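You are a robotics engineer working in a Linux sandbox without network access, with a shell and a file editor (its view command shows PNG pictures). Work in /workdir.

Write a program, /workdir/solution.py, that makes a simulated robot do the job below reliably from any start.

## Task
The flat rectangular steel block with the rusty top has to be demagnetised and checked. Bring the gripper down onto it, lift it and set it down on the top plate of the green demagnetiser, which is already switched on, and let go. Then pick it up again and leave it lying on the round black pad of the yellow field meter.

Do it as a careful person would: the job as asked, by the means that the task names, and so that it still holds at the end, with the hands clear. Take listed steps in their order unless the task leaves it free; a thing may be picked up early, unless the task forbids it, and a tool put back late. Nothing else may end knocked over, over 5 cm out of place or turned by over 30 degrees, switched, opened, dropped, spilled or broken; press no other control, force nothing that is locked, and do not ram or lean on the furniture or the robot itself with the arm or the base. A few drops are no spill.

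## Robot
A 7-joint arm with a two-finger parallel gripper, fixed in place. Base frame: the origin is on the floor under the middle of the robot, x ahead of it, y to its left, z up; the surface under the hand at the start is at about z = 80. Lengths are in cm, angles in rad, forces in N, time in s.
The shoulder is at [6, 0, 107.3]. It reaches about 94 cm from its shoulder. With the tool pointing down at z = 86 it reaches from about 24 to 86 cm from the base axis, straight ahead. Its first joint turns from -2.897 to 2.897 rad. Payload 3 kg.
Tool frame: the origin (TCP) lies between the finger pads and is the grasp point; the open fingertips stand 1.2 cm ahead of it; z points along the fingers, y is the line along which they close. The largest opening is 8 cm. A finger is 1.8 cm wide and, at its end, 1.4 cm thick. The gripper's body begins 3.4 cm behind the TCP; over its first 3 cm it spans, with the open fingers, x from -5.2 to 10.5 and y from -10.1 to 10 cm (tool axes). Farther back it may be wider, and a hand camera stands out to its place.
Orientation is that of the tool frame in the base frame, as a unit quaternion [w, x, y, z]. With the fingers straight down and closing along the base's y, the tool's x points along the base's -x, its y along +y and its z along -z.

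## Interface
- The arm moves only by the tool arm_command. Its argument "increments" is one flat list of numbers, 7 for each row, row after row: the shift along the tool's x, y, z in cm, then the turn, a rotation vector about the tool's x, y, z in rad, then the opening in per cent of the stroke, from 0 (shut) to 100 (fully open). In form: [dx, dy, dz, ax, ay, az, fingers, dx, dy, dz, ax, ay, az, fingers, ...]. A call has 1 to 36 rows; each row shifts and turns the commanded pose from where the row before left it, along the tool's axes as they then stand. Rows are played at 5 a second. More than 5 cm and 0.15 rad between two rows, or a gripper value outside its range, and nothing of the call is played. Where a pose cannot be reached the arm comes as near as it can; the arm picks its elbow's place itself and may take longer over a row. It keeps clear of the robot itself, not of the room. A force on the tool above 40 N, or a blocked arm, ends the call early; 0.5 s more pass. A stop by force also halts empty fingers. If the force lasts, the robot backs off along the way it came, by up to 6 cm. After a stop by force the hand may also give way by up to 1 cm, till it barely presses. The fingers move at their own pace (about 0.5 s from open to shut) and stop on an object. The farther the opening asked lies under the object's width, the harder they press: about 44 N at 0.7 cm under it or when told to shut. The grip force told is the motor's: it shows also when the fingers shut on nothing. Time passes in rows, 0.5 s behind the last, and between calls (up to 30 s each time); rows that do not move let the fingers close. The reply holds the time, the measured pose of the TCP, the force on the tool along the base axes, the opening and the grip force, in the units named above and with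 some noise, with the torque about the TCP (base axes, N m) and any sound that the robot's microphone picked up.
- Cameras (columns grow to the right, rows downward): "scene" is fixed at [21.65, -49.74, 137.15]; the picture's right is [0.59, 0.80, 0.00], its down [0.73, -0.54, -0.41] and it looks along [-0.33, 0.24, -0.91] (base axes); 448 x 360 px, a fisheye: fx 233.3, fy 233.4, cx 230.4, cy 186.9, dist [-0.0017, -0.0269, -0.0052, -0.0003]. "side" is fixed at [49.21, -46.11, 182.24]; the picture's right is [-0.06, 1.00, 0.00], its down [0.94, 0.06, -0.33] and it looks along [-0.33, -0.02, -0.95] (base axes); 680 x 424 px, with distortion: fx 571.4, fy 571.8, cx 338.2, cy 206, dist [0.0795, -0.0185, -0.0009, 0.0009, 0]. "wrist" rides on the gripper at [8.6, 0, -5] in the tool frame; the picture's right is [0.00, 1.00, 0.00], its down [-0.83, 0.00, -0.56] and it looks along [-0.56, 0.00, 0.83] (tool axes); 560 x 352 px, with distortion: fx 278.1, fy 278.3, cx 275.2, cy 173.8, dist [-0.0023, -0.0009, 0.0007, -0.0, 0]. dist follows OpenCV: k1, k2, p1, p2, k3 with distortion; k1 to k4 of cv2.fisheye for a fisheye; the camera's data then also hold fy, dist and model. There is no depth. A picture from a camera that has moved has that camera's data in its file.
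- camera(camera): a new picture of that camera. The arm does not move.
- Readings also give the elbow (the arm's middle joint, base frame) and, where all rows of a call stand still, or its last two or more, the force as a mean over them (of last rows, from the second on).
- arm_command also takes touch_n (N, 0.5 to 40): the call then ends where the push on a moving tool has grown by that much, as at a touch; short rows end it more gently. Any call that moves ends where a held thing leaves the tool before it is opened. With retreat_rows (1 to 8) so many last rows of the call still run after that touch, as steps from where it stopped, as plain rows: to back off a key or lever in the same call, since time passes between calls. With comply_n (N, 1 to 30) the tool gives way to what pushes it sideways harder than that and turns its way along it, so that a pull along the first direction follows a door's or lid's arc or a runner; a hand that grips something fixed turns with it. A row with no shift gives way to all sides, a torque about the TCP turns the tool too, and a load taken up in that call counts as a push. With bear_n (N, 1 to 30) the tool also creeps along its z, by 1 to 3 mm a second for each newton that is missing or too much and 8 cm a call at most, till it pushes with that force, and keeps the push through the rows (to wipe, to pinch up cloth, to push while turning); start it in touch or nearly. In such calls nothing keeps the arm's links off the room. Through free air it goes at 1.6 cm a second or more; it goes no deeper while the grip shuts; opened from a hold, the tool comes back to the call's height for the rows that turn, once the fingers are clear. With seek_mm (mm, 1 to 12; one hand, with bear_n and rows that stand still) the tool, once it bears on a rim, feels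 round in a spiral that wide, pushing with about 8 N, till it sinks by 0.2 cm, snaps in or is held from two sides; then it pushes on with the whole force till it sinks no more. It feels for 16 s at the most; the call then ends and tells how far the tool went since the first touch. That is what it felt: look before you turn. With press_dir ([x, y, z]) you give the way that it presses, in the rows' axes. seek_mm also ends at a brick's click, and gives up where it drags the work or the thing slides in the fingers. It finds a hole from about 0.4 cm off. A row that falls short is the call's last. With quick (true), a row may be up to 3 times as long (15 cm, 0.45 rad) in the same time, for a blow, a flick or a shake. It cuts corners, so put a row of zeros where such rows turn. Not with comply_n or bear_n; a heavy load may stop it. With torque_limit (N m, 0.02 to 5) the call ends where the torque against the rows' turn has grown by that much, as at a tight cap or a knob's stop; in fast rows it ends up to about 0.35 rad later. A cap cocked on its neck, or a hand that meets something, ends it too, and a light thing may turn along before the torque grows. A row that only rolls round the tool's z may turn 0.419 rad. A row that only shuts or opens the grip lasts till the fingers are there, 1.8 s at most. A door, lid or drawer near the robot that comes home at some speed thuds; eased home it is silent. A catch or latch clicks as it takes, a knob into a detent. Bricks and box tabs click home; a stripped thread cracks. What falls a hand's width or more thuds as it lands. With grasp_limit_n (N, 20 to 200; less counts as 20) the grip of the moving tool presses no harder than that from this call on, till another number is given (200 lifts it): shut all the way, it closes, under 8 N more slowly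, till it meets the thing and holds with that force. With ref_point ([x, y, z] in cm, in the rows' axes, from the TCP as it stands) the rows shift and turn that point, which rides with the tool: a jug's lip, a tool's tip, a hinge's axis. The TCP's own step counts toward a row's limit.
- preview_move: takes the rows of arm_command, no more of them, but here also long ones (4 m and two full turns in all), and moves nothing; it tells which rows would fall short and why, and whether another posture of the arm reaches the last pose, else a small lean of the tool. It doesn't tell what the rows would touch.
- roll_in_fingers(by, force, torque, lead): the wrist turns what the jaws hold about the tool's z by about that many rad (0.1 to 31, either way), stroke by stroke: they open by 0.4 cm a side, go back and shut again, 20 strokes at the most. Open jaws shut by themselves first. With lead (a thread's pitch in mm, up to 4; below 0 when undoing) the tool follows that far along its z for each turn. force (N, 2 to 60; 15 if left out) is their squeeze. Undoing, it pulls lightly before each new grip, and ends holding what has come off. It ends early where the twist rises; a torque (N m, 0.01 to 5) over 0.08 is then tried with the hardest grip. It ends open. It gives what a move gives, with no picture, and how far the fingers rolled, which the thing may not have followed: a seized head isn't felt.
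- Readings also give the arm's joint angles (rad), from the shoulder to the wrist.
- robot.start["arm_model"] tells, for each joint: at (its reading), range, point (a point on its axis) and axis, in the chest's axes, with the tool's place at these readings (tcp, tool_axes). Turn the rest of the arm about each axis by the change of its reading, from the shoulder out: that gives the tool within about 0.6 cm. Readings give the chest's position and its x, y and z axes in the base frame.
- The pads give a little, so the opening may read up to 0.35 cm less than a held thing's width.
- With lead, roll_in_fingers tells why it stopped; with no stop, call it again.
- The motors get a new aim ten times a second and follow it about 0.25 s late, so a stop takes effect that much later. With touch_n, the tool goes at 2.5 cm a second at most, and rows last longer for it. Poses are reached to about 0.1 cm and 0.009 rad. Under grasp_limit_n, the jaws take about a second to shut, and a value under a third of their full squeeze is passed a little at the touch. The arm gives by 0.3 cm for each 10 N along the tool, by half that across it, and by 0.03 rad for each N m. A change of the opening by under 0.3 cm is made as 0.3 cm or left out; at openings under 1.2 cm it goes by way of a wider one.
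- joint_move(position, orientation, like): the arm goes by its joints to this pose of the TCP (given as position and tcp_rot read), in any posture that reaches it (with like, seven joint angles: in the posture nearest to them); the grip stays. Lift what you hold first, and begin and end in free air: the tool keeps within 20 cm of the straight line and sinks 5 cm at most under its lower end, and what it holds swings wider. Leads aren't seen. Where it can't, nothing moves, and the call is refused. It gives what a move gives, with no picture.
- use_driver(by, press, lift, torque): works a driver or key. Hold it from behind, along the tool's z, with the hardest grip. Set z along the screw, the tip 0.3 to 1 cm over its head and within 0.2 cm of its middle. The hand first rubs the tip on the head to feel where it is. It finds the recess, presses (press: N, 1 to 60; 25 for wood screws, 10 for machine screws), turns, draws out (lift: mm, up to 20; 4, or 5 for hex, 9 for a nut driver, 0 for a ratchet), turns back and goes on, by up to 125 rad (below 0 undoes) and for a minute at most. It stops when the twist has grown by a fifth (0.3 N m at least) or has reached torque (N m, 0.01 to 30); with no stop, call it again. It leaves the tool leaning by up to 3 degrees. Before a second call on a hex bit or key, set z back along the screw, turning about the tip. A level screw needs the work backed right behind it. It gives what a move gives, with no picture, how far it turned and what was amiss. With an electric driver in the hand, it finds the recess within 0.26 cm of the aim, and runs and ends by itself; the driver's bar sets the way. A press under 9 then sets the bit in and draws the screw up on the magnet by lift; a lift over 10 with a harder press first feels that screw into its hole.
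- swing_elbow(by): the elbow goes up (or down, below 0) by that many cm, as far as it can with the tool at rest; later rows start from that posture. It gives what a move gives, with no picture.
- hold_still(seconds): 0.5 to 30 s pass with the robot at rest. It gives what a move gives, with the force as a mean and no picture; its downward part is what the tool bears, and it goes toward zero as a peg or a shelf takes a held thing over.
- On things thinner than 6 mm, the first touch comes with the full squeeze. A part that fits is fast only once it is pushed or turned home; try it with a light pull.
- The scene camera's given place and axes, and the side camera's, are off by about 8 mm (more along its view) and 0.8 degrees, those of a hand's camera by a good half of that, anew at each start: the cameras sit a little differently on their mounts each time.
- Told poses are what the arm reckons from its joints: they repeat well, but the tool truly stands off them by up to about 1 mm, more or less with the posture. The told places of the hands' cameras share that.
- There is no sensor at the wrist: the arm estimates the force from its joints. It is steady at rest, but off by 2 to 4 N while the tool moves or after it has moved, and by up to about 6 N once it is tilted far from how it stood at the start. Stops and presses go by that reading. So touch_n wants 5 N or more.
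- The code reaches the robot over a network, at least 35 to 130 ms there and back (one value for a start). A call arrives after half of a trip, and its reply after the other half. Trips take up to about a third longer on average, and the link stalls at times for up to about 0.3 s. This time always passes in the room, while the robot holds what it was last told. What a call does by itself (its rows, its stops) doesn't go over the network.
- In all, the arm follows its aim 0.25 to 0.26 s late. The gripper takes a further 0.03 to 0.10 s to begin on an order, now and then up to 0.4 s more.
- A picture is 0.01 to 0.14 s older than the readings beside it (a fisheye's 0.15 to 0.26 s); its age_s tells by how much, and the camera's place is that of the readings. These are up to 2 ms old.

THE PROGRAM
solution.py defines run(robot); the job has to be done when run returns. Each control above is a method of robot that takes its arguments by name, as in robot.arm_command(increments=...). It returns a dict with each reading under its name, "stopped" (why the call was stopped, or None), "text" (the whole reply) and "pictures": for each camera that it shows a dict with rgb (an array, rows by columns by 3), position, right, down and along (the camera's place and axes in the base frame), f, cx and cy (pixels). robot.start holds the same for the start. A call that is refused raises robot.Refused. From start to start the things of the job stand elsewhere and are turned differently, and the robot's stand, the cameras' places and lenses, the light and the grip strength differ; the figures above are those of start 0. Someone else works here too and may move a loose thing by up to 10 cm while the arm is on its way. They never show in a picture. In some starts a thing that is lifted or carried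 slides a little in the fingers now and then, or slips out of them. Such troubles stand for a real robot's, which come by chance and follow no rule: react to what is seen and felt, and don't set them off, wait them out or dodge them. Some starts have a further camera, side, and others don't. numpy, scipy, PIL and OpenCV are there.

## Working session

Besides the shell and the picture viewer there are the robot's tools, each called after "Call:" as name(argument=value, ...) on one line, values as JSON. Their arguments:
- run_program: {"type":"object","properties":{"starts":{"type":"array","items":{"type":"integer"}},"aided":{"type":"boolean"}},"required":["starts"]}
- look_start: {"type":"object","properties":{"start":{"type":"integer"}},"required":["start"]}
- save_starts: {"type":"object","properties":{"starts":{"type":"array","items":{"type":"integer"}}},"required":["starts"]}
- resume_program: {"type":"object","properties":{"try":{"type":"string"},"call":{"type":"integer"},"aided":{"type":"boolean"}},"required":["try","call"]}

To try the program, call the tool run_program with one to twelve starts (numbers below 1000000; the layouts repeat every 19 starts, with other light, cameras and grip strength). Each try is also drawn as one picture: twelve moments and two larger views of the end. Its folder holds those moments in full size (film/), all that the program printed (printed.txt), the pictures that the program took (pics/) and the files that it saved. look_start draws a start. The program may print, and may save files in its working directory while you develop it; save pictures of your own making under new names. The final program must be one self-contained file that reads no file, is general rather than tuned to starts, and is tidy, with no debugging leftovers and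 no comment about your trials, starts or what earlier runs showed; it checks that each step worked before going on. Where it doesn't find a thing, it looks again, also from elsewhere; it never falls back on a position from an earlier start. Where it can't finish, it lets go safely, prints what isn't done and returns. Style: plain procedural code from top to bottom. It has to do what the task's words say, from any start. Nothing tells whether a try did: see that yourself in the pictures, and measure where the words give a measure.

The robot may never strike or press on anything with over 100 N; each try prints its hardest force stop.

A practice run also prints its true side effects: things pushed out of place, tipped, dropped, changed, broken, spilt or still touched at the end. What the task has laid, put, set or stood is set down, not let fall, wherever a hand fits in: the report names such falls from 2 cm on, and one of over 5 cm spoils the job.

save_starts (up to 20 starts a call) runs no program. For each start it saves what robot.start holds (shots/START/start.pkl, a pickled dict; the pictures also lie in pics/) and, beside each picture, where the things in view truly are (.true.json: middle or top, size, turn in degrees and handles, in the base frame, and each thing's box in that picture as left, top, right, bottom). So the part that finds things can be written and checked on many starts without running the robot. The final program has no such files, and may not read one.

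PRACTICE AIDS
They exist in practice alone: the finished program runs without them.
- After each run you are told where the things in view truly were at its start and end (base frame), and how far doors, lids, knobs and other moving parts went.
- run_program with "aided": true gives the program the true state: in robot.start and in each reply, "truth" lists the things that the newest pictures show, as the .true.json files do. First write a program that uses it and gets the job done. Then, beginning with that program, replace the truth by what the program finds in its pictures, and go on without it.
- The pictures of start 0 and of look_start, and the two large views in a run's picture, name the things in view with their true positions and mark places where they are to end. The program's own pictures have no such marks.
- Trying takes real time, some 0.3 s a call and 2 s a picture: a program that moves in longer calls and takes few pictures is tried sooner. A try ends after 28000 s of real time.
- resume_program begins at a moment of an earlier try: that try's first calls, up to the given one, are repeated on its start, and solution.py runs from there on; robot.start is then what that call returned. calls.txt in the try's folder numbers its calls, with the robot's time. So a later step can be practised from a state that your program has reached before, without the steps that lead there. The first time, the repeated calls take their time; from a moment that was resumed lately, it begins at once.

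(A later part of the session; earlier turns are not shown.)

View /workdir/dev/a.png

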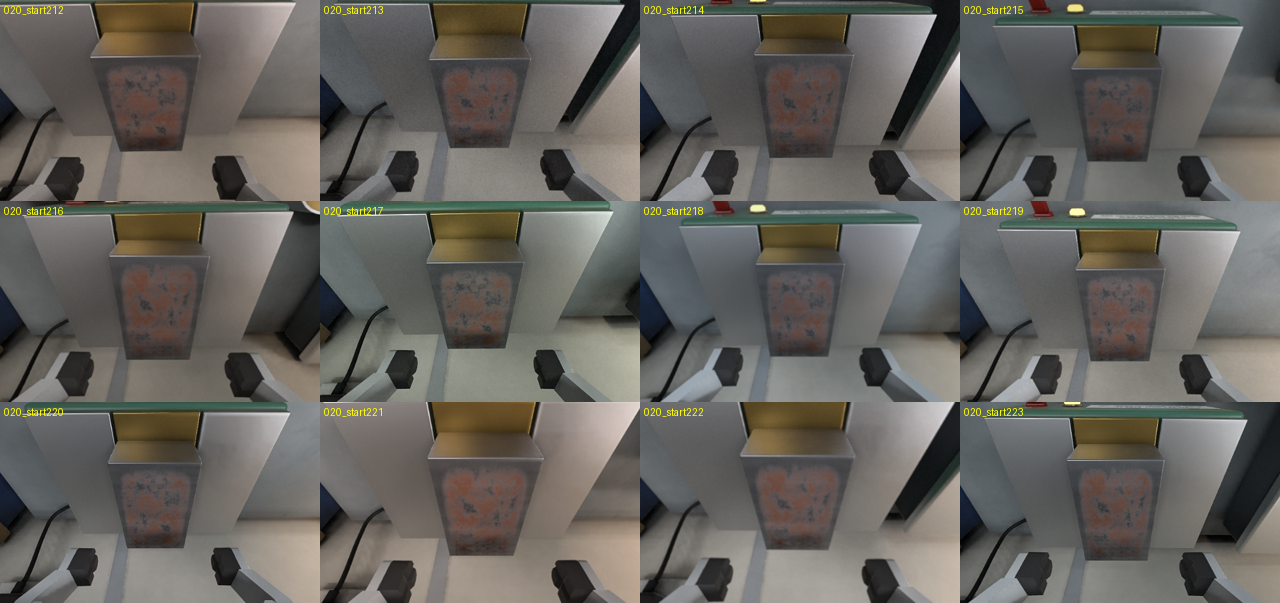

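Call:
run_program(starts=[224,225,226,227,228,229,230,231,232,233,234,235])

```text
start 224: the program ran to its end; ended at 103 s after 54 calls; force stops 0; side effects: none; picture: runs/021_start224/film.png
truly, at the start (base frame, cm): flat steel block middle [29.3, 53.7, 81.7], turned -128.0 degrees; demagnetiser plate top [82.5, -2.0, 88.5], turned -90.0 degrees; field meter pad top [45.0, 10.4, 84.2], turned -90.0 degrees; steel bush middle [56.5, 27.9, 82.0], turned -100.0 degrees; field meter middle [44.0, 10.4, 82.1], turned -90.0 degrees; field meter on key middle [38.9, 6.6, 84.1], slid to -0.0 (shut 0.0, open 0.2); steel bush middle [60.0, 19.9, 82.5], turned -92.0 degrees; steel bush middle [56.5, 11.9, 83.0], turned -84.0 degrees; tare key middle [65.3, 41.2, 85.0], slid to -0.0 (shut 0.0, open 0.2); grease tin middle [69.0, 29.9, 81.7], turned -90.0 degrees
truly, at the end (base frame, cm): flat steel block middle [45.1, 10.3, 85.9], turned -90.0 degrees; demagnetiser plate top [82.5, -2.0, 88.5], turned -90.0 degrees; field meter pad top [45.0, 10.4, 84.2], turned -90.0 degrees; field meter on key middle [38.9, 6.6, 84.1], slid to -0.0 (shut 0.0, open 0.2); field meter middle [44.1, 10.4, 82.1], turned -90.0 degrees; steel bush middle [56.5, 11.9, 83.0], turned -84.0 degrees; steel bush middle [60.0, 19.9, 82.5], turned -92.0 degrees; steel bush middle [56.5, 27.9, 82.0], turned -100.0 degrees; wire brush middle [69.0, 10.4, 82.0], turned -88.0 degrees; grease tin middle [69.0, 29.9, 81.7], turned -90.0 degrees; demagnetiser switch middle [73.9, -9.4, 84.4], turned to 22.0 degrees (shut -22.0, open 22.0); tare key middle [65.3, 41.2, 85.0], slid to -0.0 (shut 0.0, open 0.2)
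truly, parts that move: field meter on key slides from 0 (shut) to 2 (open) mm: -0 at the start, -0 to -0 on the way, -0 at the end; tare key slides from 0 (shut) to 2 (open) mm: -0 at the start, -0 to -0 on the way, -0 at the end; demagnetiser switch turns from -22 (shut) to 22 (open) degrees: 22 at the start, 22 to 22 on the way, 22 at the end; spray bottle trigger turns from 0 (shut) to 20 (open) degrees: -0 at the start, -0 to -0 on the way, -0 at the end; bench light switch turns from -22 (shut) to 22 (open) degrees: -22 at the start, -22 to -22 on the way, -22 at the end; gauge probe slides from 0 (shut) to 105 (open) mm: 0 at the start, 0 to 0 on the way, 0 at the end
Done: set the block on the demagnetiser and let go
Done: leave the block on the field meter's pad

start 225: the program ran to its end; ended at 97 s after 54 calls; force stops 0; side effects: none; picture: runs/021_start225/film.png
truly, at the start (base frame, cm): flat steel block middle [33.6, 52.5, 81.7], turned 92.0 degrees; demagnetiser plate top [77.5, -7.0, 88.5], turned -90.0 degrees; field meter pad top [40.0, 8.4, 84.2], turned -90.0 degrees; steel bush middle [51.5, 25.9, 82.0], turned -100.0 degrees; steel bush middle [55.0, 17.9, 82.5], turned -92.0 degrees; steel bush middle [51.5, 9.9, 83.0], turned -84.0 degrees; field meter middle [39.0, 8.4, 82.1], turned -90.0 degrees; field meter on key middle [33.9, 4.6, 84.1], slid to -0.0 (shut 0.0, open 0.2); tare key middle [60.3, 39.2, 85.0], slid to -0.0 (shut 0.0, open 0.2); grease tin middle [64.0, 27.9, 81.7], turned -90.0 degrees; wire brush middle [64.0, 8.4, 82.0], turned -88.0 degrees; flanged stub middle [51.5, 57.4, 82.2], turned -90.0 degrees
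truly, at the end (base frame, cm): flat steel block middle [40.1, 8.4, 85.9], turned 91.0 degrees; demagnetiser plate top [77.5, -7.0, 88.5], turned -90.0 degrees; field meter pad top [40.0, 8.4, 84.2], turned -90.0 degrees; field meter on key middle [33.9, 4.6, 84.1], slid to -0.0 (shut 0.0, open 0.2); field meter middle [39.1, 8.4, 82.1], turned -90.0 degrees; steel bush middle [51.5, 9.9, 83.0], turned -84.0 degrees; steel bush middle [55.0, 17.9, 82.5], turned -92.0 degrees; steel bush middle [51.5, 25.9, 82.0], turned -100.0 degrees; wire brush middle [64.0, 8.4, 82.0], turned -88.0 degrees; grease tin middle [64.0, 27.9, 81.7], turned -90.0 degrees; tare key middle [60.3, 39.2, 85.0], slid to -0.0 (shut 0.0, open 0.2); demagnetiser switch middle [68.9, -14.4, 84.4], turned to 22.0 degrees (shut -22.0, open 22.0)
truly, parts that move: field meter on key slides from 0 (shut) to 2 (open) mm: -0 at the start, -0 to -0 on the way, -0 at the end; tare key slides from 0 (shut) to 2 (open) mm: -0 at the start, -0 to -0 on the way, -0 at the end; demagnetiser switch turns from -22 (shut) to 22 (open) degrees: 22 at the start, 22 to 22 on the way, 22 at the end; spray bottle trigger turns from 0 (shut) to 20 (open) degrees: -0 at the start, -0 to -0 on the way, -0 at the end; bench light switch turns from -22 (shut) to 22 (open) degrees: -22 at the start, -22 to -22 on the way, -22 at the end; gauge probe slides from 0 (shut) to 105 (open) mm: 0 at the start, 0 to 0 on the way, 0 at the end
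Done: set the block on the demagnetiser and let go
Done: leave the block on the field meter's pad

start 226: the program ran to its end; ended at 91 s after 49 calls; force stops 0; side effects: none; picture: runs/021_start226/film.png
truly, at the start (base frame, cm): flat steel block middle [43.0, 55.5, 81.7], turned -97.0 degrees; demagnetiser plate top [87.5, 3.0, 88.5], turned -90.0 degrees; field meter pad top [50.0, 9.9, 84.2], turned -90.0 degrees; field meter on key middle [43.9, 6.1, 84.1], slid to -0.0 (shut 0.0, open 0.2); field meter middle [49.0, 9.9, 82.1], turned -90.0 degrees; steel bush middle [61.5, 11.4, 83.0], turned -84.0 degrees; steel bush middle [61.5, 27.4, 82.0], turned -100.0 degrees; steel bush middle [65.0, 19.4, 82.5], turned -92.0 degrees
truly, at the end (base frame, cm): flat steel block middle [50.1, 9.9, 85.9], turned -90.0 degrees; demagnetiser plate top [87.5, 3.0, 88.5], turned -90.0 degrees; field meter pad top [50.0, 9.9, 84.2], turned -90.0 degrees; field meter on key middle [43.9, 6.1, 84.1], slid to -0.0 (shut 0.0, open 0.2); field meter middle [49.1, 9.9, 82.1], turned -90.0 degrees; steel bush middle [61.5, 11.4, 83.0], turned -84.0 degrees; steel bush middle [65.0, 19.4, 82.5], turned -92.0 degrees; steel bush middle [61.5, 27.4, 82.0], turned -100.0 degrees; wire brush middle [74.0, 9.9, 82.0], turned -88.0 degrees; demagnetiser switch middle [78.9, -4.4, 84.4], turned to 22.0 degrees (shut -22.0, open 22.0); grease tin middle [74.0, 29.4, 81.7], turned -90.0 degrees; tare key middle [70.3, 40.7, 85.0], slid to -0.0 (shut 0.0, open 0.2)
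truly, parts that move: field meter on key slides from 0 (shut) to 2 (open) mm: -0 at the start, -0 to -0 on the way, -0 at the end; gauge zero button slides from 0 (shut) to 4 (open) mm: -0 at the start, -0 to -0 on the way, -0 at the end; gauge on button slides from 0 (shut) to 4 (open) mm: -0 at the start, -0 to -0 on the way, -0 at the end; gauge probe slides from 0 (shut) to 105 (open) mm: 0 at the start, 0 to 0 on the way, 0 at the end; demagnetiser switch turns from -22 (shut) to 22 (open) degrees: 22 at the start, 22 to 22 on the way, 22 at the end; tare key slides from 0 (shut) to 2 (open) mm: -0 at the start, -0 to -0 on the way, -0 at the end; spray bottle trigger turns from 0 (shut) to 20 (open) degrees: -0 at the start, -0 to -0 on the way, -0 at the end; bench light switch turns from -22 (shut) to 22 (open) degrees: -22 at the start, -22 to -22 on the way, -22 at the end
Done: set the block on the demagnetiser and let go
Done: leave the block on the field meter's pad

start 227: the program ran to its end; ended at 106 s after 56 calls; force stops 0; side effects: none; picture: runs/021_start227/film.png
truly, at the start (base frame, cm): flat steel block middle [32.8, 51.8, 81.7], turned 18.0 degrees; demagnetiser plate top [82.5, -2.0, 88.5], turned -90.0 degrees; field meter pad top [45.0, 13.3, 84.2], turned -90.0 degrees; field meter on key middle [38.9, 9.5, 84.1], slid to -0.0 (shut 0.0, open 0.2); field meter middle [44.0, 13.3, 82.1], turned -90.0 degrees; steel bush middle [56.5, 14.8, 83.0], turned -84.0 degrees; bath cleaner bottle middle [79.0, -12.0, 140.9], turned -90.0 degrees; wire brush middle [69.0, 13.3, 82.0], turned -88.0 degrees; steel bush middle [60.0, 22.8, 82.5], turned -92.0 degrees
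truly, at the end (base frame, cm): flat steel block middle [45.0, 13.3, 85.9], turned 90.0 degrees; demagnetiser plate top [82.5, -2.0, 88.5], turned -90.0 degrees; field meter pad top [45.0, 13.3, 84.2], turned -90.0 degrees; field meter on key middle [38.9, 9.5, 84.1], slid to -0.0 (shut 0.0, open 0.2); field meter middle [44.0, 13.3, 82.1], turned -90.0 degrees; steel bush middle [56.5, 14.8, 83.0], turned -84.0 degrees; steel bush middle [60.0, 22.8, 82.5], turned -92.0 degrees; steel bush middle [56.5, 30.8, 82.0], turned -100.0 degrees; wire brush middle [69.0, 13.3, 82.0], turned -88.0 degrees; grease tin middle [69.0, 32.8, 81.7], turned -90.0 degrees; tare key middle [65.3, 44.1, 85.0], slid to -0.0 (shut 0.0, open 0.2); demagnetiser switch middle [73.9, -9.4, 84.4], turned to 22.0 degrees (shut -22.0, open 22.0)
truly, parts that move: field meter on key slides from 0 (shut) to 2 (open) mm: -0 at the start, -0 to -0 on the way, -0 at the end; tare key slides from 0 (shut) to 2 (open) mm: -0 at the start, -0 to -0 on the way, -0 at the end; demagnetiser switch turns from -22 (shut) to 22 (open) degrees: 22 at the start, 22 to 22 on the way, 22 at the end; spray bottle trigger turns from 0 (shut) to 20 (open) degrees: -0 at the start, -0 to -0 on the way, -0 at the end
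Done: set the block on the demagnetiser and let go
Done: leave the block on the field meter's pad

start 228: the program ran to its end; ended at 92 s after 47 calls; force stops 0; side effects: none; picture: runs/021_start228/film.png
truly, at the start (base frame, cm): flat steel block middle [38.6, -44.5, 81.7], turned 80.0 degrees; demagnetiser plate top [-2.0, -82.5, 88.5], turned 180.0 degrees; field meter pad top [6.8, -45.0, 84.2], turned 180.0 degrees; steel bush middle [8.3, -56.5, 83.0], turned -174.0 degrees; field meter on key middle [3.0, -38.9, 84.1], slid to -0.0 (shut 0.0, open 0.2); field meter middle [6.8, -44.0, 82.1], turned 180.0 degrees; demagnetiser switch middle [-9.4, -73.9, 84.4], turned to 22.0 degrees (shut -22.0, open 22.0); wire brush middle [6.8, -69.0, 82.0], turned -178.0 degrees; gauge zero button middle [-40.2, -48.1, 109.3], slid to -0.0 (shut 0.0, open 0.4); gauge probe middle [-42.0, -51.5, 105.5], slid to 0.0 (shut 0.0, open 10.5); steel bush middle [16.3, -60.0, 82.5], turned 178.0 degrees; oil can middle [0.0, -84.0, 142.3], turned -100.0 degrees; height gauge middle [-42.0, -54.0, 104.7], turned 180.0 degrees; parts bin middle [14.0, -84.5, 138.5], turned -179.0 degrees; steel bush middle [24.3, -56.5, 82.0], turned 170.0 degrees; spray bottle trigger middle [-35.4, -84.4, 108.5], turned to -0.0 degrees (shut 0.0, open 20.0)
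truly, at the end (base frame, cm): flat steel block middle [6.8, -45.0, 85.9], turned -180.0 degrees; demagnetiser plate top [-2.0, -82.5, 88.5], turned 180.0 degrees; field meter pad top [6.8, -45.0, 84.2], turned 180.0 degrees; field meter on key middle [3.0, -38.9, 84.1], slid to -0.0 (shut 0.0, open 0.2); field meter middle [6.8, -44.1, 82.1], turned 180.0 degrees; steel bush middle [8.3, -56.5, 83.0], turned -174.0 degrees; steel bush middle [16.3, -60.0, 82.5], turned 178.0 degrees; steel bush middle [24.3, -56.5, 82.0], turned 170.0 degrees; wire brush middle [6.8, -69.0, 82.0], turned -178.0 degrees; grease tin middle [26.3, -69.0, 81.7], turned 180.0 degrees; demagnetiser switch middle [-9.4, -73.9, 84.4], turned to 22.0 degrees (shut -22.0, open 22.0); tare key middle [37.6, -65.3, 85.0], slid to -0.0 (shut 0.0, open 0.2)
truly, parts that move: field meter on key slides from 0 (shut) to 2 (open) mm: -0 at the start, -0 to -0 on the way, -0 at the end; demagnetiser switch turns from -22 (shut) to 22 (open) degrees: 22 at the start, 22 to 22 on the way, 22 at the end; gauge zero button slides from 0 (shut) to 4 (open) mm: -0 at the start, -0 to -0 on the way, -0 at the end; gauge probe slides from 0 (shut) to 105 (open) mm: 0 at the start, 0 to 0 on the way, 0 at the end; spray bottle trigger turns from 0 (shut) to 20 (open) degrees: -0 at the start, -0 to -0 on the way, -0 at the end; tare key slides from 0 (shut) to 2 (open) mm: -0 at the start, -0 to -0 on the way, -0 at the end
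Done: set the block on the demagnetiser and let go
Done: leave the block on the field meter's pad

start 229: the program ran to its end; ended at 89 s after 49 calls; force stops 0; side effects: none; picture: runs/021_start229/film.png
truly, at the start (base frame, cm): flat steel block middle [34.1, 32.8, 81.7], turned -115.0 degrees; demagnetiser plate top [82.5, -2.0, 88.5], turned -90.0 degrees; field meter pad top [34.7, -5.0, 84.2], turned -90.0 degrees; steel bush middle [46.2, 12.5, 82.0], turned -100.0 degrees; steel bush middle [49.7, 4.5, 82.5], turned -92.0 degrees; steel bush middle [46.2, -3.5, 83.0], turned -84.0 degrees; field meter middle [33.7, -5.0, 82.1], turned -90.0 degrees; tare key middle [55.0, 25.8, 85.0], slid to -0.0 (shut 0.0, open 0.2); field meter on key middle [28.6, -8.8, 84.1], slid to -0.0 (shut 0.0, open 0.2); grease tin middle [58.7, 14.5, 81.7], turned -90.0 degrees; wire brush middle [58.7, -5.0, 82.0], turned -88.0 degrees
truly, at the end (base frame, cm): flat steel block middle [34.7, -5.1, 85.9], turned -90.0 degrees; demagnetiser plate top [82.5, -2.0, 88.5], turned -90.0 degrees; field meter pad top [34.7, -5.0, 84.2], turned -90.0 degrees; field meter on key middle [28.6, -8.8, 84.1], slid to -0.0 (shut 0.0, open 0.2); field meter middle [33.8, -5.0, 82.1], turned -90.0 degrees; steel bush middle [46.2, -3.5, 83.0], turned -84.0 degrees; steel bush middle [49.7, 4.5, 82.5], turned -92.0 degrees; steel bush middle [46.2, 12.5, 82.0], turned -100.0 degrees; wire brush middle [58.7, -5.0, 82.0], turned -88.0 degrees; gauge zero button middle [48.1, -40.2, 109.3], slid to -0.0 (shut 0.0, open 0.4); grease tin middle [58.7, 14.5, 81.7], turned -90.0 degrees; gauge probe middle [51.5, -42.0, 105.5], slid to 0.0 (shut 0.0, open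 10.5); gauge on button middle [48.1, -43.8, 109.3], slid to -0.0 (shut 0.0, open 0.4); tare key middle [55.0, 25.8, 85.0], slid to -0.0 (shut 0.0, open 0.2); height gauge middle [54.0, -42.0, 104.7], turned -90.0 degrees; demagnetiser switch middle [73.9, -9.4, 84.4], turned to 22.0 degrees (shut -22.0, open 22.0)
truly, parts that move: tare key slides from 0 (shut) to 2 (open) mm: -0 at the start, -0 to -0 on the way, -0 at the end; field meter on key slides from 0 (shut) to 2 (open) mm: -0 at the start, -0 to -0 on the way, -0 at the end; gauge zero button slides from 0 (shut) to 4 (open) mm: -0 at the start, -0 to -0 on the way, -0 at the end; gauge probe slides from 0 (shut) to 105 (open) mm: 0 at the start, 0 to 0 on the way, 0 at the end; gauge on button slides from 0 (shut) to 4 (open) mm: -0 at the start, -0 to -0 on the way, -0 at the end; gauge lever turns from 0 (shut) to 70 (open) degrees: 0 at the start, 0 to 0 on the way, 0 at the end; demagnetiser switch turns from -22 (shut) to 22 (open) degrees: 22 at the start, 22 to 22 on the way, 22 at the end
Done: set the block on the demagnetiser and let go
Done: leave the block on the field meter's pad

start 230: the program ran to its end; ended at 79 s after 45 calls; force stops 0; side effects: none; picture: runs/021_start230/film.png
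truly, at the start (base frame, cm): flat steel block middle [53.6, 18.4, 81.7], turned -29.0 degrees; demagnetiser plate top [77.5, -7.0, 88.5], turned -90.0 degrees; field meter pad top [44.0, -10.0, 84.2], turned -90.0 degrees; field meter on key middle [37.9, -13.8, 84.1], slid to -0.0 (shut 0.0, open 0.2); field meter middle [43.0, -10.0, 82.1], turned -90.0 degrees; steel bush middle [55.5, -8.5, 83.0], turned -84.0 degrees; steel bush middle [55.5, 7.5, 82.0], turned -100.0 degrees; steel bush middle [59.0, -0.5, 82.5], turned -92.0 degrees; tare key middle [64.1, 20.6, 85.0], slid to -0.0 (shut 0.0, open 0.2); grease tin middle [68.0, 9.5, 81.7], turned -90.0 degrees; demagnetiser switch middle [68.9, -14.4, 84.4], turned to 22.0 degrees (shut -22.0, open 22.0); wire brush middle [68.0, -10.0, 82.0], turned -88.0 degrees
truly, at the end (base frame, cm): flat steel block middle [44.0, -10.0, 85.9], turned 90.0 degrees; demagnetiser plate top [77.5, -7.0, 88.5], turned -90.0 degrees; field meter pad top [44.0, -10.0, 84.2], turned -90.0 degrees; field meter on key middle [37.9, -13.8, 84.1], slid to -0.0 (shut 0.0, open 0.2); field meter middle [43.0, -10.0, 82.1], turned -90.0 degrees; steel bush middle [55.5, -8.5, 83.0], turned -84.0 degrees; steel bush middle [59.0, -0.5, 82.5], turned -92.0 degrees; steel bush middle [55.5, 7.5, 82.0], turned -100.0 degrees; demagnetiser switch middle [68.9, -14.4, 84.4], turned to 22.0 degrees (shut -22.0, open 22.0); wire brush middle [68.0, -10.0, 82.0], turned -88.0 degrees; gauge zero button middle [43.1, -45.2, 109.3], slid to -0.0 (shut 0.0, open 0.4); gauge probe middle [46.5, -47.0, 105.5], slid to 0.0 (shut 0.0, open 10.5); grease tin middle [68.0, 9.5, 81.7], turned -90.0 degrees; height gauge middle [49.0, -47.0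, 104.7], turned -90.0 degrees; gauge on button middle [43.1, -48.8, 109.3], slid to -0.0 (shut 0.0, open 0.4); tare key middle [64.1, 20.6, 85.0], slid to -0.0 (shut 0.0, open 0.2)
truly, parts that move: field meter on key slides from 0 (shut) to 2 (open) mm: -0 at the start, -0 to -0 on the way, -0 at the end; tare key slides from 0 (shut) to 2 (open) mm: -0 at the start, -0 to -0 on the way, -0 at the end; demagnetiser switch turns from -22 (shut) to 22 (open) degrees: 22 at the start, 22 to 22 on the way, 22 at the end; gauge zero button slides from 0 (shut) to 4 (open) mm: -0 at the start, -0 to -0 on the way, -0 at the end; gauge probe slides from 0 (shut) to 105 (open) mm: 0 at the start, 0 to 0 on the way, 0 at the end; gauge on button slides from 0 (shut) to 4 (open) mm: -0 at the start, -0 to -0 on the way, -0 at the end; spray bottle trigger turns from 0 (shut) to 20 (open) degrees: -0 at the start, -0 to -0 on the way, -0 at the end
Done: set the block on the demagnetiser and let go
Done: leave the block on the field meter's pad

start 231: the program ran to its end; ended at 98 s after 54 calls; force stops 0; side effects: none; picture: runs/021_start231/film.png
truly, at the start (base frame, cm): flat steel block middle [48.8, 50.7, 81.7], turned -18.0 degrees; demagnetiser plate top [87.5, -2.0, 88.5], turned -90.0 degrees; field meter pad top [50.0, 8.0, 84.2], turned -90.0 degrees; field meter on key middle [43.9, 4.2, 84.1], slid to -0.0 (shut 0.0, open 0.2); field meter middle [49.0, 8.0, 82.1], turned -90.0 degrees; steel bush middle [61.5, 9.5, 83.0], turned -84.0 degrees; gauge zero button middle [53.1, -40.2, 109.3], slid to -0.0 (shut 0.0, open 0.4); steel bush middle [65.0, 17.5, 82.5], turned -92.0 degrees; gauge probe middle [56.5, -42.0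, 105.5], slid to 0.0 (shut 0.0, open 10.5); gauge on button middle [53.1, -43.8, 109.3], slid to -0.0 (shut 0.0, open 0.4); wire brush middle [74.0, 8.0, 82.0], turned -88.0 degrees
truly, at the end (base frame, cm): flat steel block middle [50.0, 7.9, 85.9], turned 89.0 degrees; demagnetiser plate top [87.5, -2.0, 88.5], turned -90.0 degrees; field meter pad top [50.0, 8.0, 84.2], turned -90.0 degrees; field meter on key middle [43.9, 4.2, 84.1], slid to -0.0 (shut 0.0, open 0.2); field meter middle [49.1, 8.0, 82.1], turned -90.0 degrees; steel bush middle [61.5, 9.5, 83.0], turned -84.0 degrees; steel bush middle [65.0, 17.5, 82.5], turned -92.0 degrees; steel bush middle [61.5, 25.5, 82.0], turned -100.0 degrees; wire brush middle [74.0, 8.0, 82.0], turned -88.0 degrees; grease tin middle [74.0, 27.5, 81.7], turned -90.0 degrees; demagnetiser switch middle [78.9, -9.4, 84.4], turned to 22.0 degrees (shut -22.0, open 22.0); tare key middle [70.3, 38.8, 85.0], slid to -0.0 (shut 0.0, open 0.2)
truly, parts that move: field meter on key slides from 0 (shut) to 2 (open) mm: -0 at the start, -0 to -0 on the way, -0 at the end; gauge zero button slides from 0 (shut) to 4 (open) mm: -0 at the start, -0 to -0 on the way, -0 at the end; gauge probe slides from 0 (shut) to 105 (open) mm: 0 at the start, 0 to 0 on the way, 0 at the end; gauge on button slides from 0 (shut) to 4 (open) mm: -0 at the start, -0 to -0 on the way, -0 at the end; tare key slides from 0 (shut) to 2 (open) mm: -0 at the start, -0 to -0 on the way, -0 at the end; demagnetiser switch turns from -22 (shut) to 22 (open) degrees: 22 at the start, 22 to 22 on the way, 22 at the end; spray bottle trigger turns from 0 (shut) to 20 (open) degrees: -0 at the start, -0 to -0 on the way, -0 at the end
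Done: set the block on the demagnetiser and let go
Done: leave the block on the field meter's pad

start 232: the program ran to its end; ended at 85 s after 47 calls; force stops 0; side effects: none; picture: runs/021_start232/film.png
truly, at the start (base frame, cm): flat steel block middle [49.5, 7.9, 81.7], turned 171.0 degrees; demagnetiser plate top [87.5, -7.0, 88.5], turned -90.0 degrees; field meter pad top [50.0, -18.1, 84.2], turned -90.0 degrees; tare key middle [70.3, 12.7, 85.0], slid to -0.0 (shut 0.0, open 0.2); steel bush middle [61.5, -0.6, 82.0], turned -100.0 degrees; flanged stub middle [61.5, 30.9, 82.2], turned -90.0 degrees
truly, at the end (base frame, cm): flat steel block middle [50.0, -18.3, 85.9], turned -90.0 degrees; demagnetiser plate top [87.5, -7.0, 88.5], turned -90.0 degrees; field meter pad top [50.0, -18.1, 84.2], turned -90.0 degrees; field meter on key middle [43.9, -21.9, 84.1], slid to -0.0 (shut 0.0, open 0.2); field meter middle [49.1, -18.1, 82.1], turned -90.0 degrees; steel bush middle [61.5, -16.6, 83.0], turned -84.0 degrees; steel bush middle [65.0, -8.6, 82.5], turned -92.0 degrees; steel bush middle [61.5, -0.6, 82.0], turned -100.0 degrees; height gauge middle [59.0, -47.0, 104.7], turned -90.0 degrees; wire brush middle [74.0, -18.1, 82.0], turned -88.0 degrees; demagnetiser switch middle [78.9, -14.4, 84.4], turned to 22.0 degrees (shut -22.0, open 22.0); gauge lever middle [51.0, -52.4, 115.7], turned to 0.0 degrees (shut 0.0, open 70.0); grease tin middle [74.0, 1.4, 81.7], turned -90.0 degrees; bench light switch middle [80.9, -31.0, 129.0], turned to -22.0 degrees (shut -22.0, open 22.0); tare key middle [70.3, 12.7, 85.0], slid to -0.0 (shut 0.0, open 0.2)
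truly, parts that move: tare key slides from 0 (shut) to 2 (open) mm: -0 at the start, -0 to -0 on the way, -0 at the end; field meter on key slides from 0 (shut) to 2 (open) mm: -0 at the start, -0 to -0 on the way, -0 at the end; demagnetiser switch turns from -22 (shut) to 22 (open) degrees: 22 at the start, 22 to 22 on the way, 22 at the end; gauge probe slides from 0 (shut) to 105 (open) mm: 0 at the start, 0 to 0 on the way, 0 at the end; gauge lever turns from 0 (shut) to 70 (open) degrees: 0 at the start, 0 to 0 on the way, 0 at the end; top drawer slides from 0 (shut) to 400 (open) mm: 0 at the start, 0 to 0 on the way, 0 at the end; bench light switch turns from -22 (shut) to 22 (open) degrees: -22 at the start, -22 to -22 on the way, -22 at the end
Done: set the block on the demagnetiser and let go
Done: leave the block on the field meter's pad

start 233: the program ran to its end; ended at 86 s after 47 calls; force stops 0; side effects: none; picture: runs/021_start233/film.png
truly, at the start (base frame, cm): flat steel block middle [28.6, 32.6, 81.7], turned -108.0 degrees; demagnetiser plate top [77.5, -2.0, 88.5], turned -90.0 degrees; field meter pad top [40.0, -12.8, 84.2], turned -90.0 degrees; flanged stub middle [51.5, 36.2, 82.2], turned -90.0 degrees
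truly, at the end (base frame, cm): flat steel block middle [40.0, -12.8, 85.9], turned -90.0 degrees; demagnetiser plate top [77.5, -2.0, 88.5], turned -90.0 degrees; field meter pad top [40.0, -12.8, 84.2], turned -90.0 degrees; field meter on key middle [33.9, -16.6, 84.1], slid to -0.0 (shut 0.0, open 0.2); field meter middle [39.0, -12.8, 82.1], turned -90.0 degrees; steel bush middle [51.5, -11.3, 83.0], turned -84.0 degrees; gauge zero button middle [43.1, -40.2, 109.3], slid to -0.0 (shut 0.0, open 0.4); steel bush middle [55.0, -3.3, 82.5], turned -92.0 degrees; gauge probe middle [46.5, -42.0, 105.5], slid to 0.0 (shut 0.0, open 10.5); steel bush middle [51.5, 4.7, 82.0], turned -100.0 degrees; gauge on button middle [43.1, -43.8, 109.3], slid to -0.0 (shut 0.0, open 0.4); height gauge middle [49.0, -42.0, 104.7], turned -90.0 degrees; wire brush middle [64.0, -12.8, 82.0], turned -88.0 degrees; demagnetiser switch middle [68.9, -9.4, 84.4], turned to 22.0 degrees (shut -22.0, open 22.0); gauge lever middle [41.0, -47.4, 115.7], turned to 0.0 degrees (shut 0.0, open 70.0); grease tin middle [64.0, 6.7, 81.7], turned -90.0 degrees
truly, parts that move: tare key slides from 0 (shut) to 2 (open) mm: -0 at the start, -0 to -0 on the way, -0 at the end; field meter on key slides from 0 (shut) to 2 (open) mm: -0 at the start, -0 to -0 on the way, -0 at the end; demagnetiser switch turns from -22 (shut) to 22 (open) degrees: 22 at the start, 22 to 22 on the way, 22 at the end; gauge zero button slides from 0 (shut) to 4 (open) mm: -0 at the start, -0 to -0 on the way, -0 at the end; gauge probe slides from 0 (shut) to 105 (open) mm: 0 at the start, 0 to 0 on the way, 0 at the end; gauge on button slides from 0 (shut) to 4 (open) mm: -0 at the start, -0 to -0 on the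 way, -0 at the end; gauge lever turns from 0 (shut) to 70 (open) degrees: 0 at the start, 0 to 0 on the way, 0 at the end
Done: set the block on the demagnetiser and let go
Done: leave the block on the field meter's pad

start 234: the program ran to its end; ended at 83 s after 47 calls; force stops 0; side effects: none; picture: runs/021_start234/film.png
truly, at the start (base frame, cm): flat steel block middle [38.9, 15.0, 81.7], turned 125.0 degrees; demagnetiser plate top [82.5, -2.0, 88.5], turned -90.0 degrees; field meter pad top [36.6, -5.0, 84.2], turned -90.0 degrees; steel bush middle [48.1, 12.5, 82.0], turned -100.0 degrees; steel bush middle [51.6, 4.5, 82.5], turned -92.0 degrees; steel bush middle [48.1, -3.5, 83.0], turned -84.0 degrees; field meter middle [35.6, -5.0, 82.1], turned -90.0 degrees; tare key middle [56.9, 25.8, 85.0], slid to -0.0 (shut 0.0, open 0.2); field meter on key middle [30.5, -8.8, 84.1], slid to -0.0 (shut 0.0, open 0.2); grease tin middle [60.6, 14.5, 81.7], turned -90.0 degrees; wire brush middle [60.6, -5.0, 82.0], turned -88.0 degrees; flanged stub middle [48.1, 44.0, 82.2], turned -90.0 degrees; parts scale middle [69.9, 33.0, 83.4], turned -90.0 degrees
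truly, at the end (base frame, cm): flat steel block middle [36.8, -5.0, 85.9], turned -90.0 degrees; demagnetiser plate top [82.5, -2.0, 88.5], turned -90.0 degrees; field meter pad top [36.7, -5.0, 84.2], turned -90.0 degrees; field meter on key middle [30.6, -8.8, 84.1], slid to -0.0 (shut 0.0, open 0.2); field meter middle [35.8, -5.0, 82.1], turned -90.0 degrees; steel bush middle [48.1, -3.5, 83.0], turned -84.0 degrees; steel bush middle [51.6, 4.5, 82.5], turned -92.0 degrees; steel bush middle [48.1, 12.5, 82.0], turned -100.0 degrees; wire brush middle [60.6, -5.0, 82.0], turned -88.0 degrees; grease tin middle [60.6, 14.5, 81.7], turned -90.0 degrees; gauge probe middle [51.5, -42.0, 105.5], slid to 0.0 (shut 0.0, open 10.5); tare key middle [56.9, 25.8, 85.0], slid to -0.0 (shut 0.0, open 0.2); height gauge middle [54.0, -42.0, 104.7], turned -90.0 degrees; demagnetiser switch middle [73.9, -9.4, 84.4], turned to 22.0 degrees (shut -22.0, open 22.0); gauge lever middle [46.0, -47.4, 115.7], turned to 0.0 degrees (shut 0.0, open 70.0)
truly, parts that move: tare key slides from 0 (shut) to 2 (open) mm: -0 at the start, -0 to -0 on the way, -0 at the end; field meter on key slides from 0 (shut) to 2 (open) mm: -0 at the start, -0 to -0 on the way, -0 at the end; gauge probe slides from 0 (shut) to 105 (open) mm: 0 at the start, 0 to 0 on the way, 0 at the end; gauge lever turns from 0 (shut) to 70 (open) degrees: 0 at the start, 0 to 0 on the way, 0 at the end; demagnetiser switch turns from -22 (shut) to 22 (open) degrees: 22 at the start, 22 to 22 on the way, 22 at the end; spray bottle trigger turns from 0 (shut) to 20 (open) degrees: -0 at the start, -0 to -0 on the way, -0 at the end; bench light switch turns from -22 (shut) to 22 (open) degrees: -22 at the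 start, -22 to -22 on the way, -22 at the end
Done: set the block on the demagnetiser and let go
Done: leave the block on the field meter's pad

start 235: the program ran to its end; ended at 87 s after 49 calls; force stops 0; side effects: none; picture: runs/021_start235/film.png
truly, at the start (base frame, cm): flat steel block middle [39.2, 14.2, 81.7], turned -155.0 degrees; demagnetiser plate top [77.5, -7.0, 88.5], turned -90.0 degrees; field meter pad top [43.2, -10.0, 84.2], turned -90.0 degrees; gauge zero button middle [43.1, -45.2, 109.3], slid to -0.0 (shut 0.0, open 0.4); gauge on button middle [43.1, -48.8, 109.3], slid to -0.0 (shut 0.0, open 0.4); gauge probe middle [46.5, -47.0, 105.5], slid to 0.0 (shut 0.0, open 10.5); field meter on key middle [37.1, -13.8, 84.1], slid to -0.0 (shut 0.0, open 0.2); height gauge middle [49.0, -47.0, 104.7], turned -90.0 degrees; field meter middle [42.2, -10.0, 82.1], turned -90.0 degrees
truly, at the end (base frame, cm): flat steel block middle [43.2, -10.1, 85.9], turned -90.0 degrees; demagnetiser plate top [77.5, -7.0, 88.5], turned -90.0 degrees; field meter pad top [43.2, -10.0, 84.2], turned -90.0 degrees; field meter on key middle [37.1, -13.8, 84.1], slid to -0.0 (shut 0.0, open 0.2); field meter middle [42.3, -10.0, 82.1], turned -90.0 degrees; steel bush middle [54.7, -8.5, 83.0], turned -84.0 degrees; steel bush middle [58.2, -0.5, 82.5], turned -92.0 degrees; steel bush middle [54.7, 7.5, 82.0], turned -100.0 degrees; wire brush middle [67.2, -10.0, 82.0], turned -88.0 degrees; demagnetiser switch middle [68.9, -14.4, 84.4], turned to 22.0 degrees (shut -22.0, open 22.0); gauge zero button middle [43.1, -45.2, 109.3], slid to -0.0 (shut 0.0, open 0.4); gauge probe middle [46.5, -47.0, 105.5], slid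 to 0.0 (shut 0.0, open 10.5); grease tin middle [67.2, 9.5, 81.7], turned -90.0 degrees; height gauge middle [49.0, -47.0, 104.7], turned -90.0 degrees; gauge on button middle [43.1, -48.8, 109.3], slid to -0.0 (shut 0.0, open 0.4); tare key middle [63.5, 20.8, 85.0], slid to -0.0 (shut 0.0, open 0.2)
truly, parts that move: gauge zero button slides from 0 (shut) to 4 (open) mm: -0 at the start, -0 to -0 on the way, -0 at the end; gauge on button slides from 0 (shut) to 4 (open) mm: -0 at the start, -0 to -0 on the way, -0 at the end; gauge probe slides from 0 (shut) to 105 (open) mm: 0 at the start, 0 to 0 on the way, 0 at the end; field meter on key slides from 0 (shut) to 2 (open) mm: -0 at the start, -0 to -0 on the way, -0 at the end; demagnetiser switch turns from -22 (shut) to 22 (open) degrees: 22 at the start, 22 to 22 on the way, 22 at the end; tare key slides from 0 (shut) to 2 (open) mm: -0 at the start, -0 to -0 on the way, -0 at the end
Done: set the block on the demagnetiser and let go
Done: leave the block on the field meter's pad
```

```bash
cd /workdir && cmp solution.py src/prog.py && echo same && ls && ls tries 2>/dev/null | tail -20; cat dev/trace.py
```

```text
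same
dev
pics
runs
shots
solution.py
src
start0
# From a clean run's own pictures: the tool's place at each picture, and a montage of the look after the release on the plate.
import sys,glob,json,os,numpy as np
from PIL import Image,ImageDraw
tiles=[]
for d in sorted(glob.glob('/workdir/runs/%s_start*'%sys.argv[1])):
    js=sorted(glob.glob(d+'/pics/*_wrist.json'))[1:]
    seq=[]
    for j in js:
        c=json.load(open(j)); p=np.array(c['position']); r,dn,al=(np.array(c[k]) for k in('right','down','along'))
        x=-0.83*dn-0.56*al; z=-0.56*dn+0.83*al
        t=p-8.6*x+5*z; seq.append((j,t,np.hypot(t[0]-6,t[1])))
    grips=[i for i,(j,t,r) in enumerate(seq) if t[2]<84 or (89.3<t[2]<91.5 and r>70) or 85.5<t[2]<87]
    print(os.path.basename(d),'grips at z:',[(round(seq[i][2]),round(seq[i][1][2],1)) for i in grips],'|',' '.join('%d/%d'%(round(r),round(t[2])) for j,t,r in seq[max(grips[0]-3,0):]))
    k=[i for i in grips if seq[i][1][2]>89]
    im=Image.open(seq[k[0]-2][0].replace('.json','.png')).resize((320,201)); ImageDraw.Draw(im).text((4,4),os.path.basename(d),fill=(255,255,0)); tiles.append(im)
m=Image.new('RGB',(1280,201*((len(tiles)+3)//4)))
for i,t in enumerate(tiles): m.paste(t,(320*(i%4),201*(i//4)))
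m.save('/workdir/dev/a.png')
```

```bash
cd /workdir && python3 dev/trace.py 021
```

```text
021_start224 grips at z: [(59, np.float64(82.1)), (76, np.float64(90.5))] | 58/89 59/97 59/89 59/82 56/93 76/93 76/97 76/97 76/91 41/93 41/93 40/96 40/96
021_start225 grips at z: [(62, np.float64(82.0)), (71, np.float64(90.6))] | 59/89 62/97 63/89 62/82 51/93 71/93 71/97 71/97 71/91 35/93 35/93 35/97 35/97
021_start226 grips at z: [(67, np.float64(82.1)), (81, np.float64(90.6))] | 72/96 64/97 66/89 67/82 61/94 81/93 81/96 80/97 81/91 46/94 46/94 45/97 45/97
021_start227 grips at z: [(58, np.float64(82.1)), (58, np.float64(82.2)), (76, np.float64(90.6))] | 68/97 59/97 58/89 58/82 58/97 58/89 58/82 56/94 76/93 76/97 76/97 76/91 42/93 42/93 41/96 41/96
021_start228 grips at z: [(55, np.float64(82.1)), (83, np.float64(90.6))] | 74/97 53/97 54/89 55/82 63/94 83/93 83/97 81/97 83/91 45/93 45/93 45/97 45/97
021_start229 grips at z: [(43, np.float64(82.2)), (76, np.float64(90.5))] | 68/97 42/97 43/89 43/82 56/93 76/93 76/97 76/97 76/91 29/94 29/94 29/97 29/97
021_start230 grips at z: [(51, np.float64(82.1)), (72, np.float64(90.6))] | 64/97 50/97 51/89 51/82 52/93 72/93 72/97 72/97 72/91 39/94 39/94 39/97 39/97
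021_start231 grips at z: [(67, np.float64(82.1)), (81, np.float64(90.7))] | 66/96 66/96 66/89 67/82 61/93 81/93 81/97 80/97 81/91 45/94 45/94 45/97 45/96
021_start232 grips at z: [(44, np.float64(82.1)), (82, np.float64(90.5))] | 72/97 42/96 43/89 44/82 62/94 82/93 81/97 81/97 82/91 47/93 47/93 48/97 48/97
021_start233 grips at z: [(40, np.float64(82.1)), (71, np.float64(90.6))] | 63/97 40/96 40/89 40/82 51/93 71/93 71/97 71/97 71/91 36/94 36/94 36/96 36/96
021_start234 grips at z: [(36, np.float64(82.2)), (76, np.float64(90.7))] | 67/97 36/97 36/89 36/82 56/93 76/94 76/97 76/97 76/91 31/93 31/93 31/97 31/97
021_start235 grips at z: [(36, np.float64(82.0)), (72, np.float64(90.5))] | 61/96 36/97 36/89 36/82 52/93 71/93 71/96 72/97 72/91 38/93 38/93 39/96 39/96
```

View /workdir/dev/a.png

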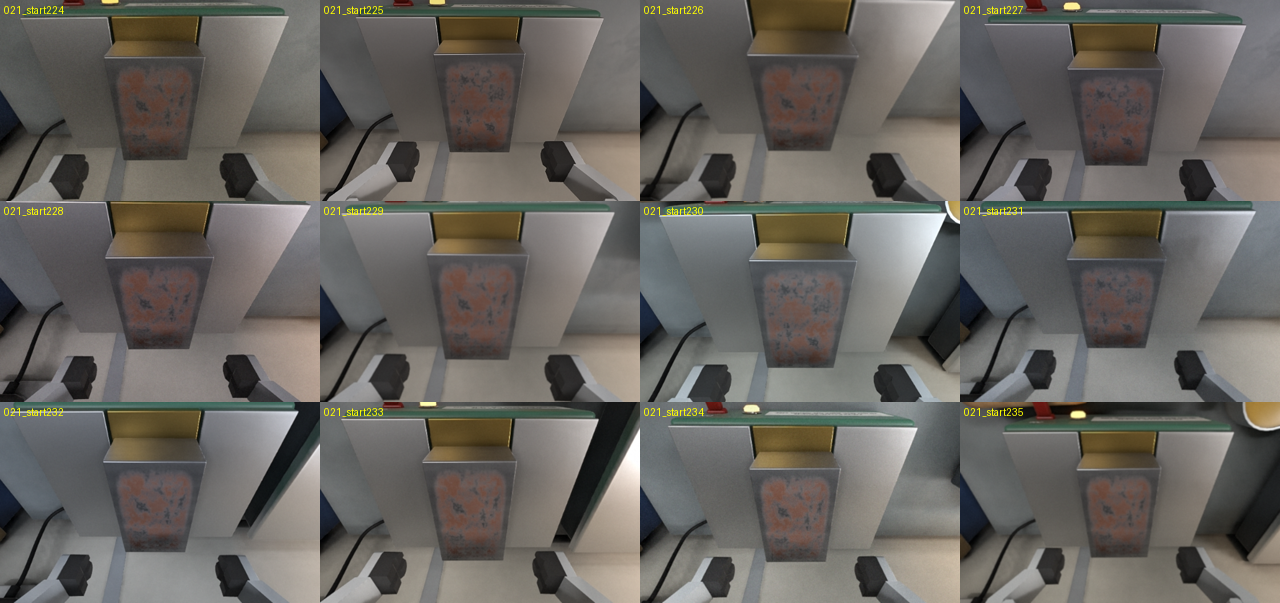

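```bash
cd /workdir && ls runs/021_start227 runs/021_start227/pics && cat runs/021_start227/printed.txt && cut -c1-170 runs/021_start227/calls.txt; for d in runs/02[01]_start*; do echo "$d: $(cat $d/printed.txt | tr '\n' '|' | cut -c1-200)"; done
```

```text
runs/021_start227:
calls.txt
film
film.png
pics
printed.txt
solution.py

runs/021_start227/pics:
000_scene.json
000_scene.png
000_side.json
000_side.png
000_wrist.json
000_wrist.png
002_wrist.json
002_wrist.png
004_wrist.json
004_wrist.png
008_wrist.json
008_wrist.png
011_wrist.json
011_wrist.png
013_wrist.json
013_wrist.png
016_wrist.json
016_wrist.png
020_wrist.json
020_wrist.png
022_wrist.json
022_wrist.png
026_wrist.json
026_wrist.png
031_wrist.json
031_wrist.png
033_wrist.json
033_wrist.png
038_wrist.json
038_wrist.png
042_wrist.json
042_wrist.png
044_wrist.json
044_wrist.png
049_wrist.json
049_wrist.png
052_wrist.json
052_wrist.png
056_wrist.json
056_wrist.png
061_wrist.json
061_wrist.png
062_wrist.json
062_wrist.png
069_wrist.json
069_wrist.png
070_wrist.json
070_wrist.png
Done: set the block on the demagnetiser and let go
Done: leave the block on the field meter's pad
1 1.8 s arm_command
2 1.9 s camera
3 4.7 s arm_command
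4 4.8 s camera
5 8.4 s arm_command
6 10.4 s arm_command
7 10.6 s camera
8 13.4 s arm_command
9 13.6 s camera
10 17.9 s arm_command
11 18.0 s camera
12 21.6 s arm_command
13 21.8 s camera
14 23.8 s arm_command
15 28.9 s arm_command
16 29.0 s camera
17 31.8 s arm_command
18 31.9 s camera
19 36.2 s arm_command
20 37.7 s arm_command
21 37.8 s camera
22 39.8 s arm_command
23 41.6 s arm_command
24 43.6 s arm_command
25 43.8 s camera
26 46.5 s arm_command
27 46.7 s camera
28 51.0 s arm_command
29 53.0 s arm_command
30 53.1 s camera
31 56.1 s arm_command
32 62.7 s arm_command
33 62.8 s camera
34 67.0 s arm_command
35 67.2 s camera
36 70.9 s arm_command
37 73.3 s arm_command
38 75.1 s arm_command
39 75.3 s camera
40 77.2 s arm_command
41 77.3 s camera
42 81.5 s arm_command
43 83.0 s arm_command
44 83.1 s camera
45 85.7 s arm_command
46 88.9 s arm_command
47 93.5 s arm_command
48 93.6 s camera
49 93.9 s camera
50 95.7 s arm_command
51 99.1 s arm_command
52 100.8 s arm_command
53 103.0 s arm_command
54 103.2 s camera
55 104.3 s camera
56 106.3 s arm_command
runs/020_start212: Done: set the block on the demagnetiser and let go|Done: leave the block on the field meter's pad|
runs/020_start213: Done: set the block on the demagnetiser and let go|Done: leave the block on the field meter's pad|
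runs/020_start214: Done: set the block on the demagnetiser and let go|Done: leave the block on the field meter's pad|
runs/020_start215: Done: set the block on the demagnetiser and let go|Done: leave the block on the field meter's pad|
runs/020_start216: Done: set the block on the demagnetiser and let go|Done: leave the block on the field meter's pad|
runs/020_start217: Done: set the block on the demagnetiser and let go|Done: leave the block on the field meter's pad|
runs/020_start218: Done: set the block on the demagnetiser and let go|Done: leave the block on the field meter's pad|
runs/020_start219: Done: set the block on the demagnetiser and let go|Done: leave the block on the field meter's pad|
runs/020_start220: Done: set the block on the demagnetiser and let go|Done: leave the block on the field meter's pad|
runs/020_start221: Done: set the block on the demagnetiser and let go|Done: leave the block on the field meter's pad|
runs/020_start222: Done: set the block on the demagnetiser and let go|Done: leave the block on the field meter's pad|
runs/020_start223: Done: set the block on the demagnetiser and let go|Done: leave the block on the field meter's pad|
runs/021_start224: Done: set the block on the demagnetiser and let go|Done: leave the block on the field meter's pad|
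runs/021_start225: Done: set the block on the demagnetiser and let go|Done: leave the block on the field meter's pad|
runs/021_start226: Done: set the block on the demagnetiser and let go|Done: leave the block on the field meter's pad|
runs/021_start227: Done: set the block on the demagnetiser and let go|Done: leave the block on the field meter's pad|
runs/021_start228: Done: set the block on the demagnetiser and let go|Done: leave the block on the field meter's pad|
runs/021_start229: Done: set the block on the demagnetiser and let go|Done: leave the block on the field meter's pad|
runs/021_start230: Done: set the block on the demagnetiser and let go|Done: leave the block on the field meter's pad|
runs/021_start231: Done: set the block on the demagnetiser and let go|Done: leave the block on the field meter's pad|
runs/021_start232: Done: set the block on the demagnetiser and let go|Done: leave the block on the field meter's pad|
runs/021_start233: Done: set the block on the demagnetiser and let go|Done: leave the block on the field meter's pad|
runs/021_start234: Done: set the block on the demagnetiser and let go|Done: leave the block on the field meter's pad|
runs/021_start235: Done: set the block on the demagnetiser and let go|Done: leave the block on the field meter's pad|
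```

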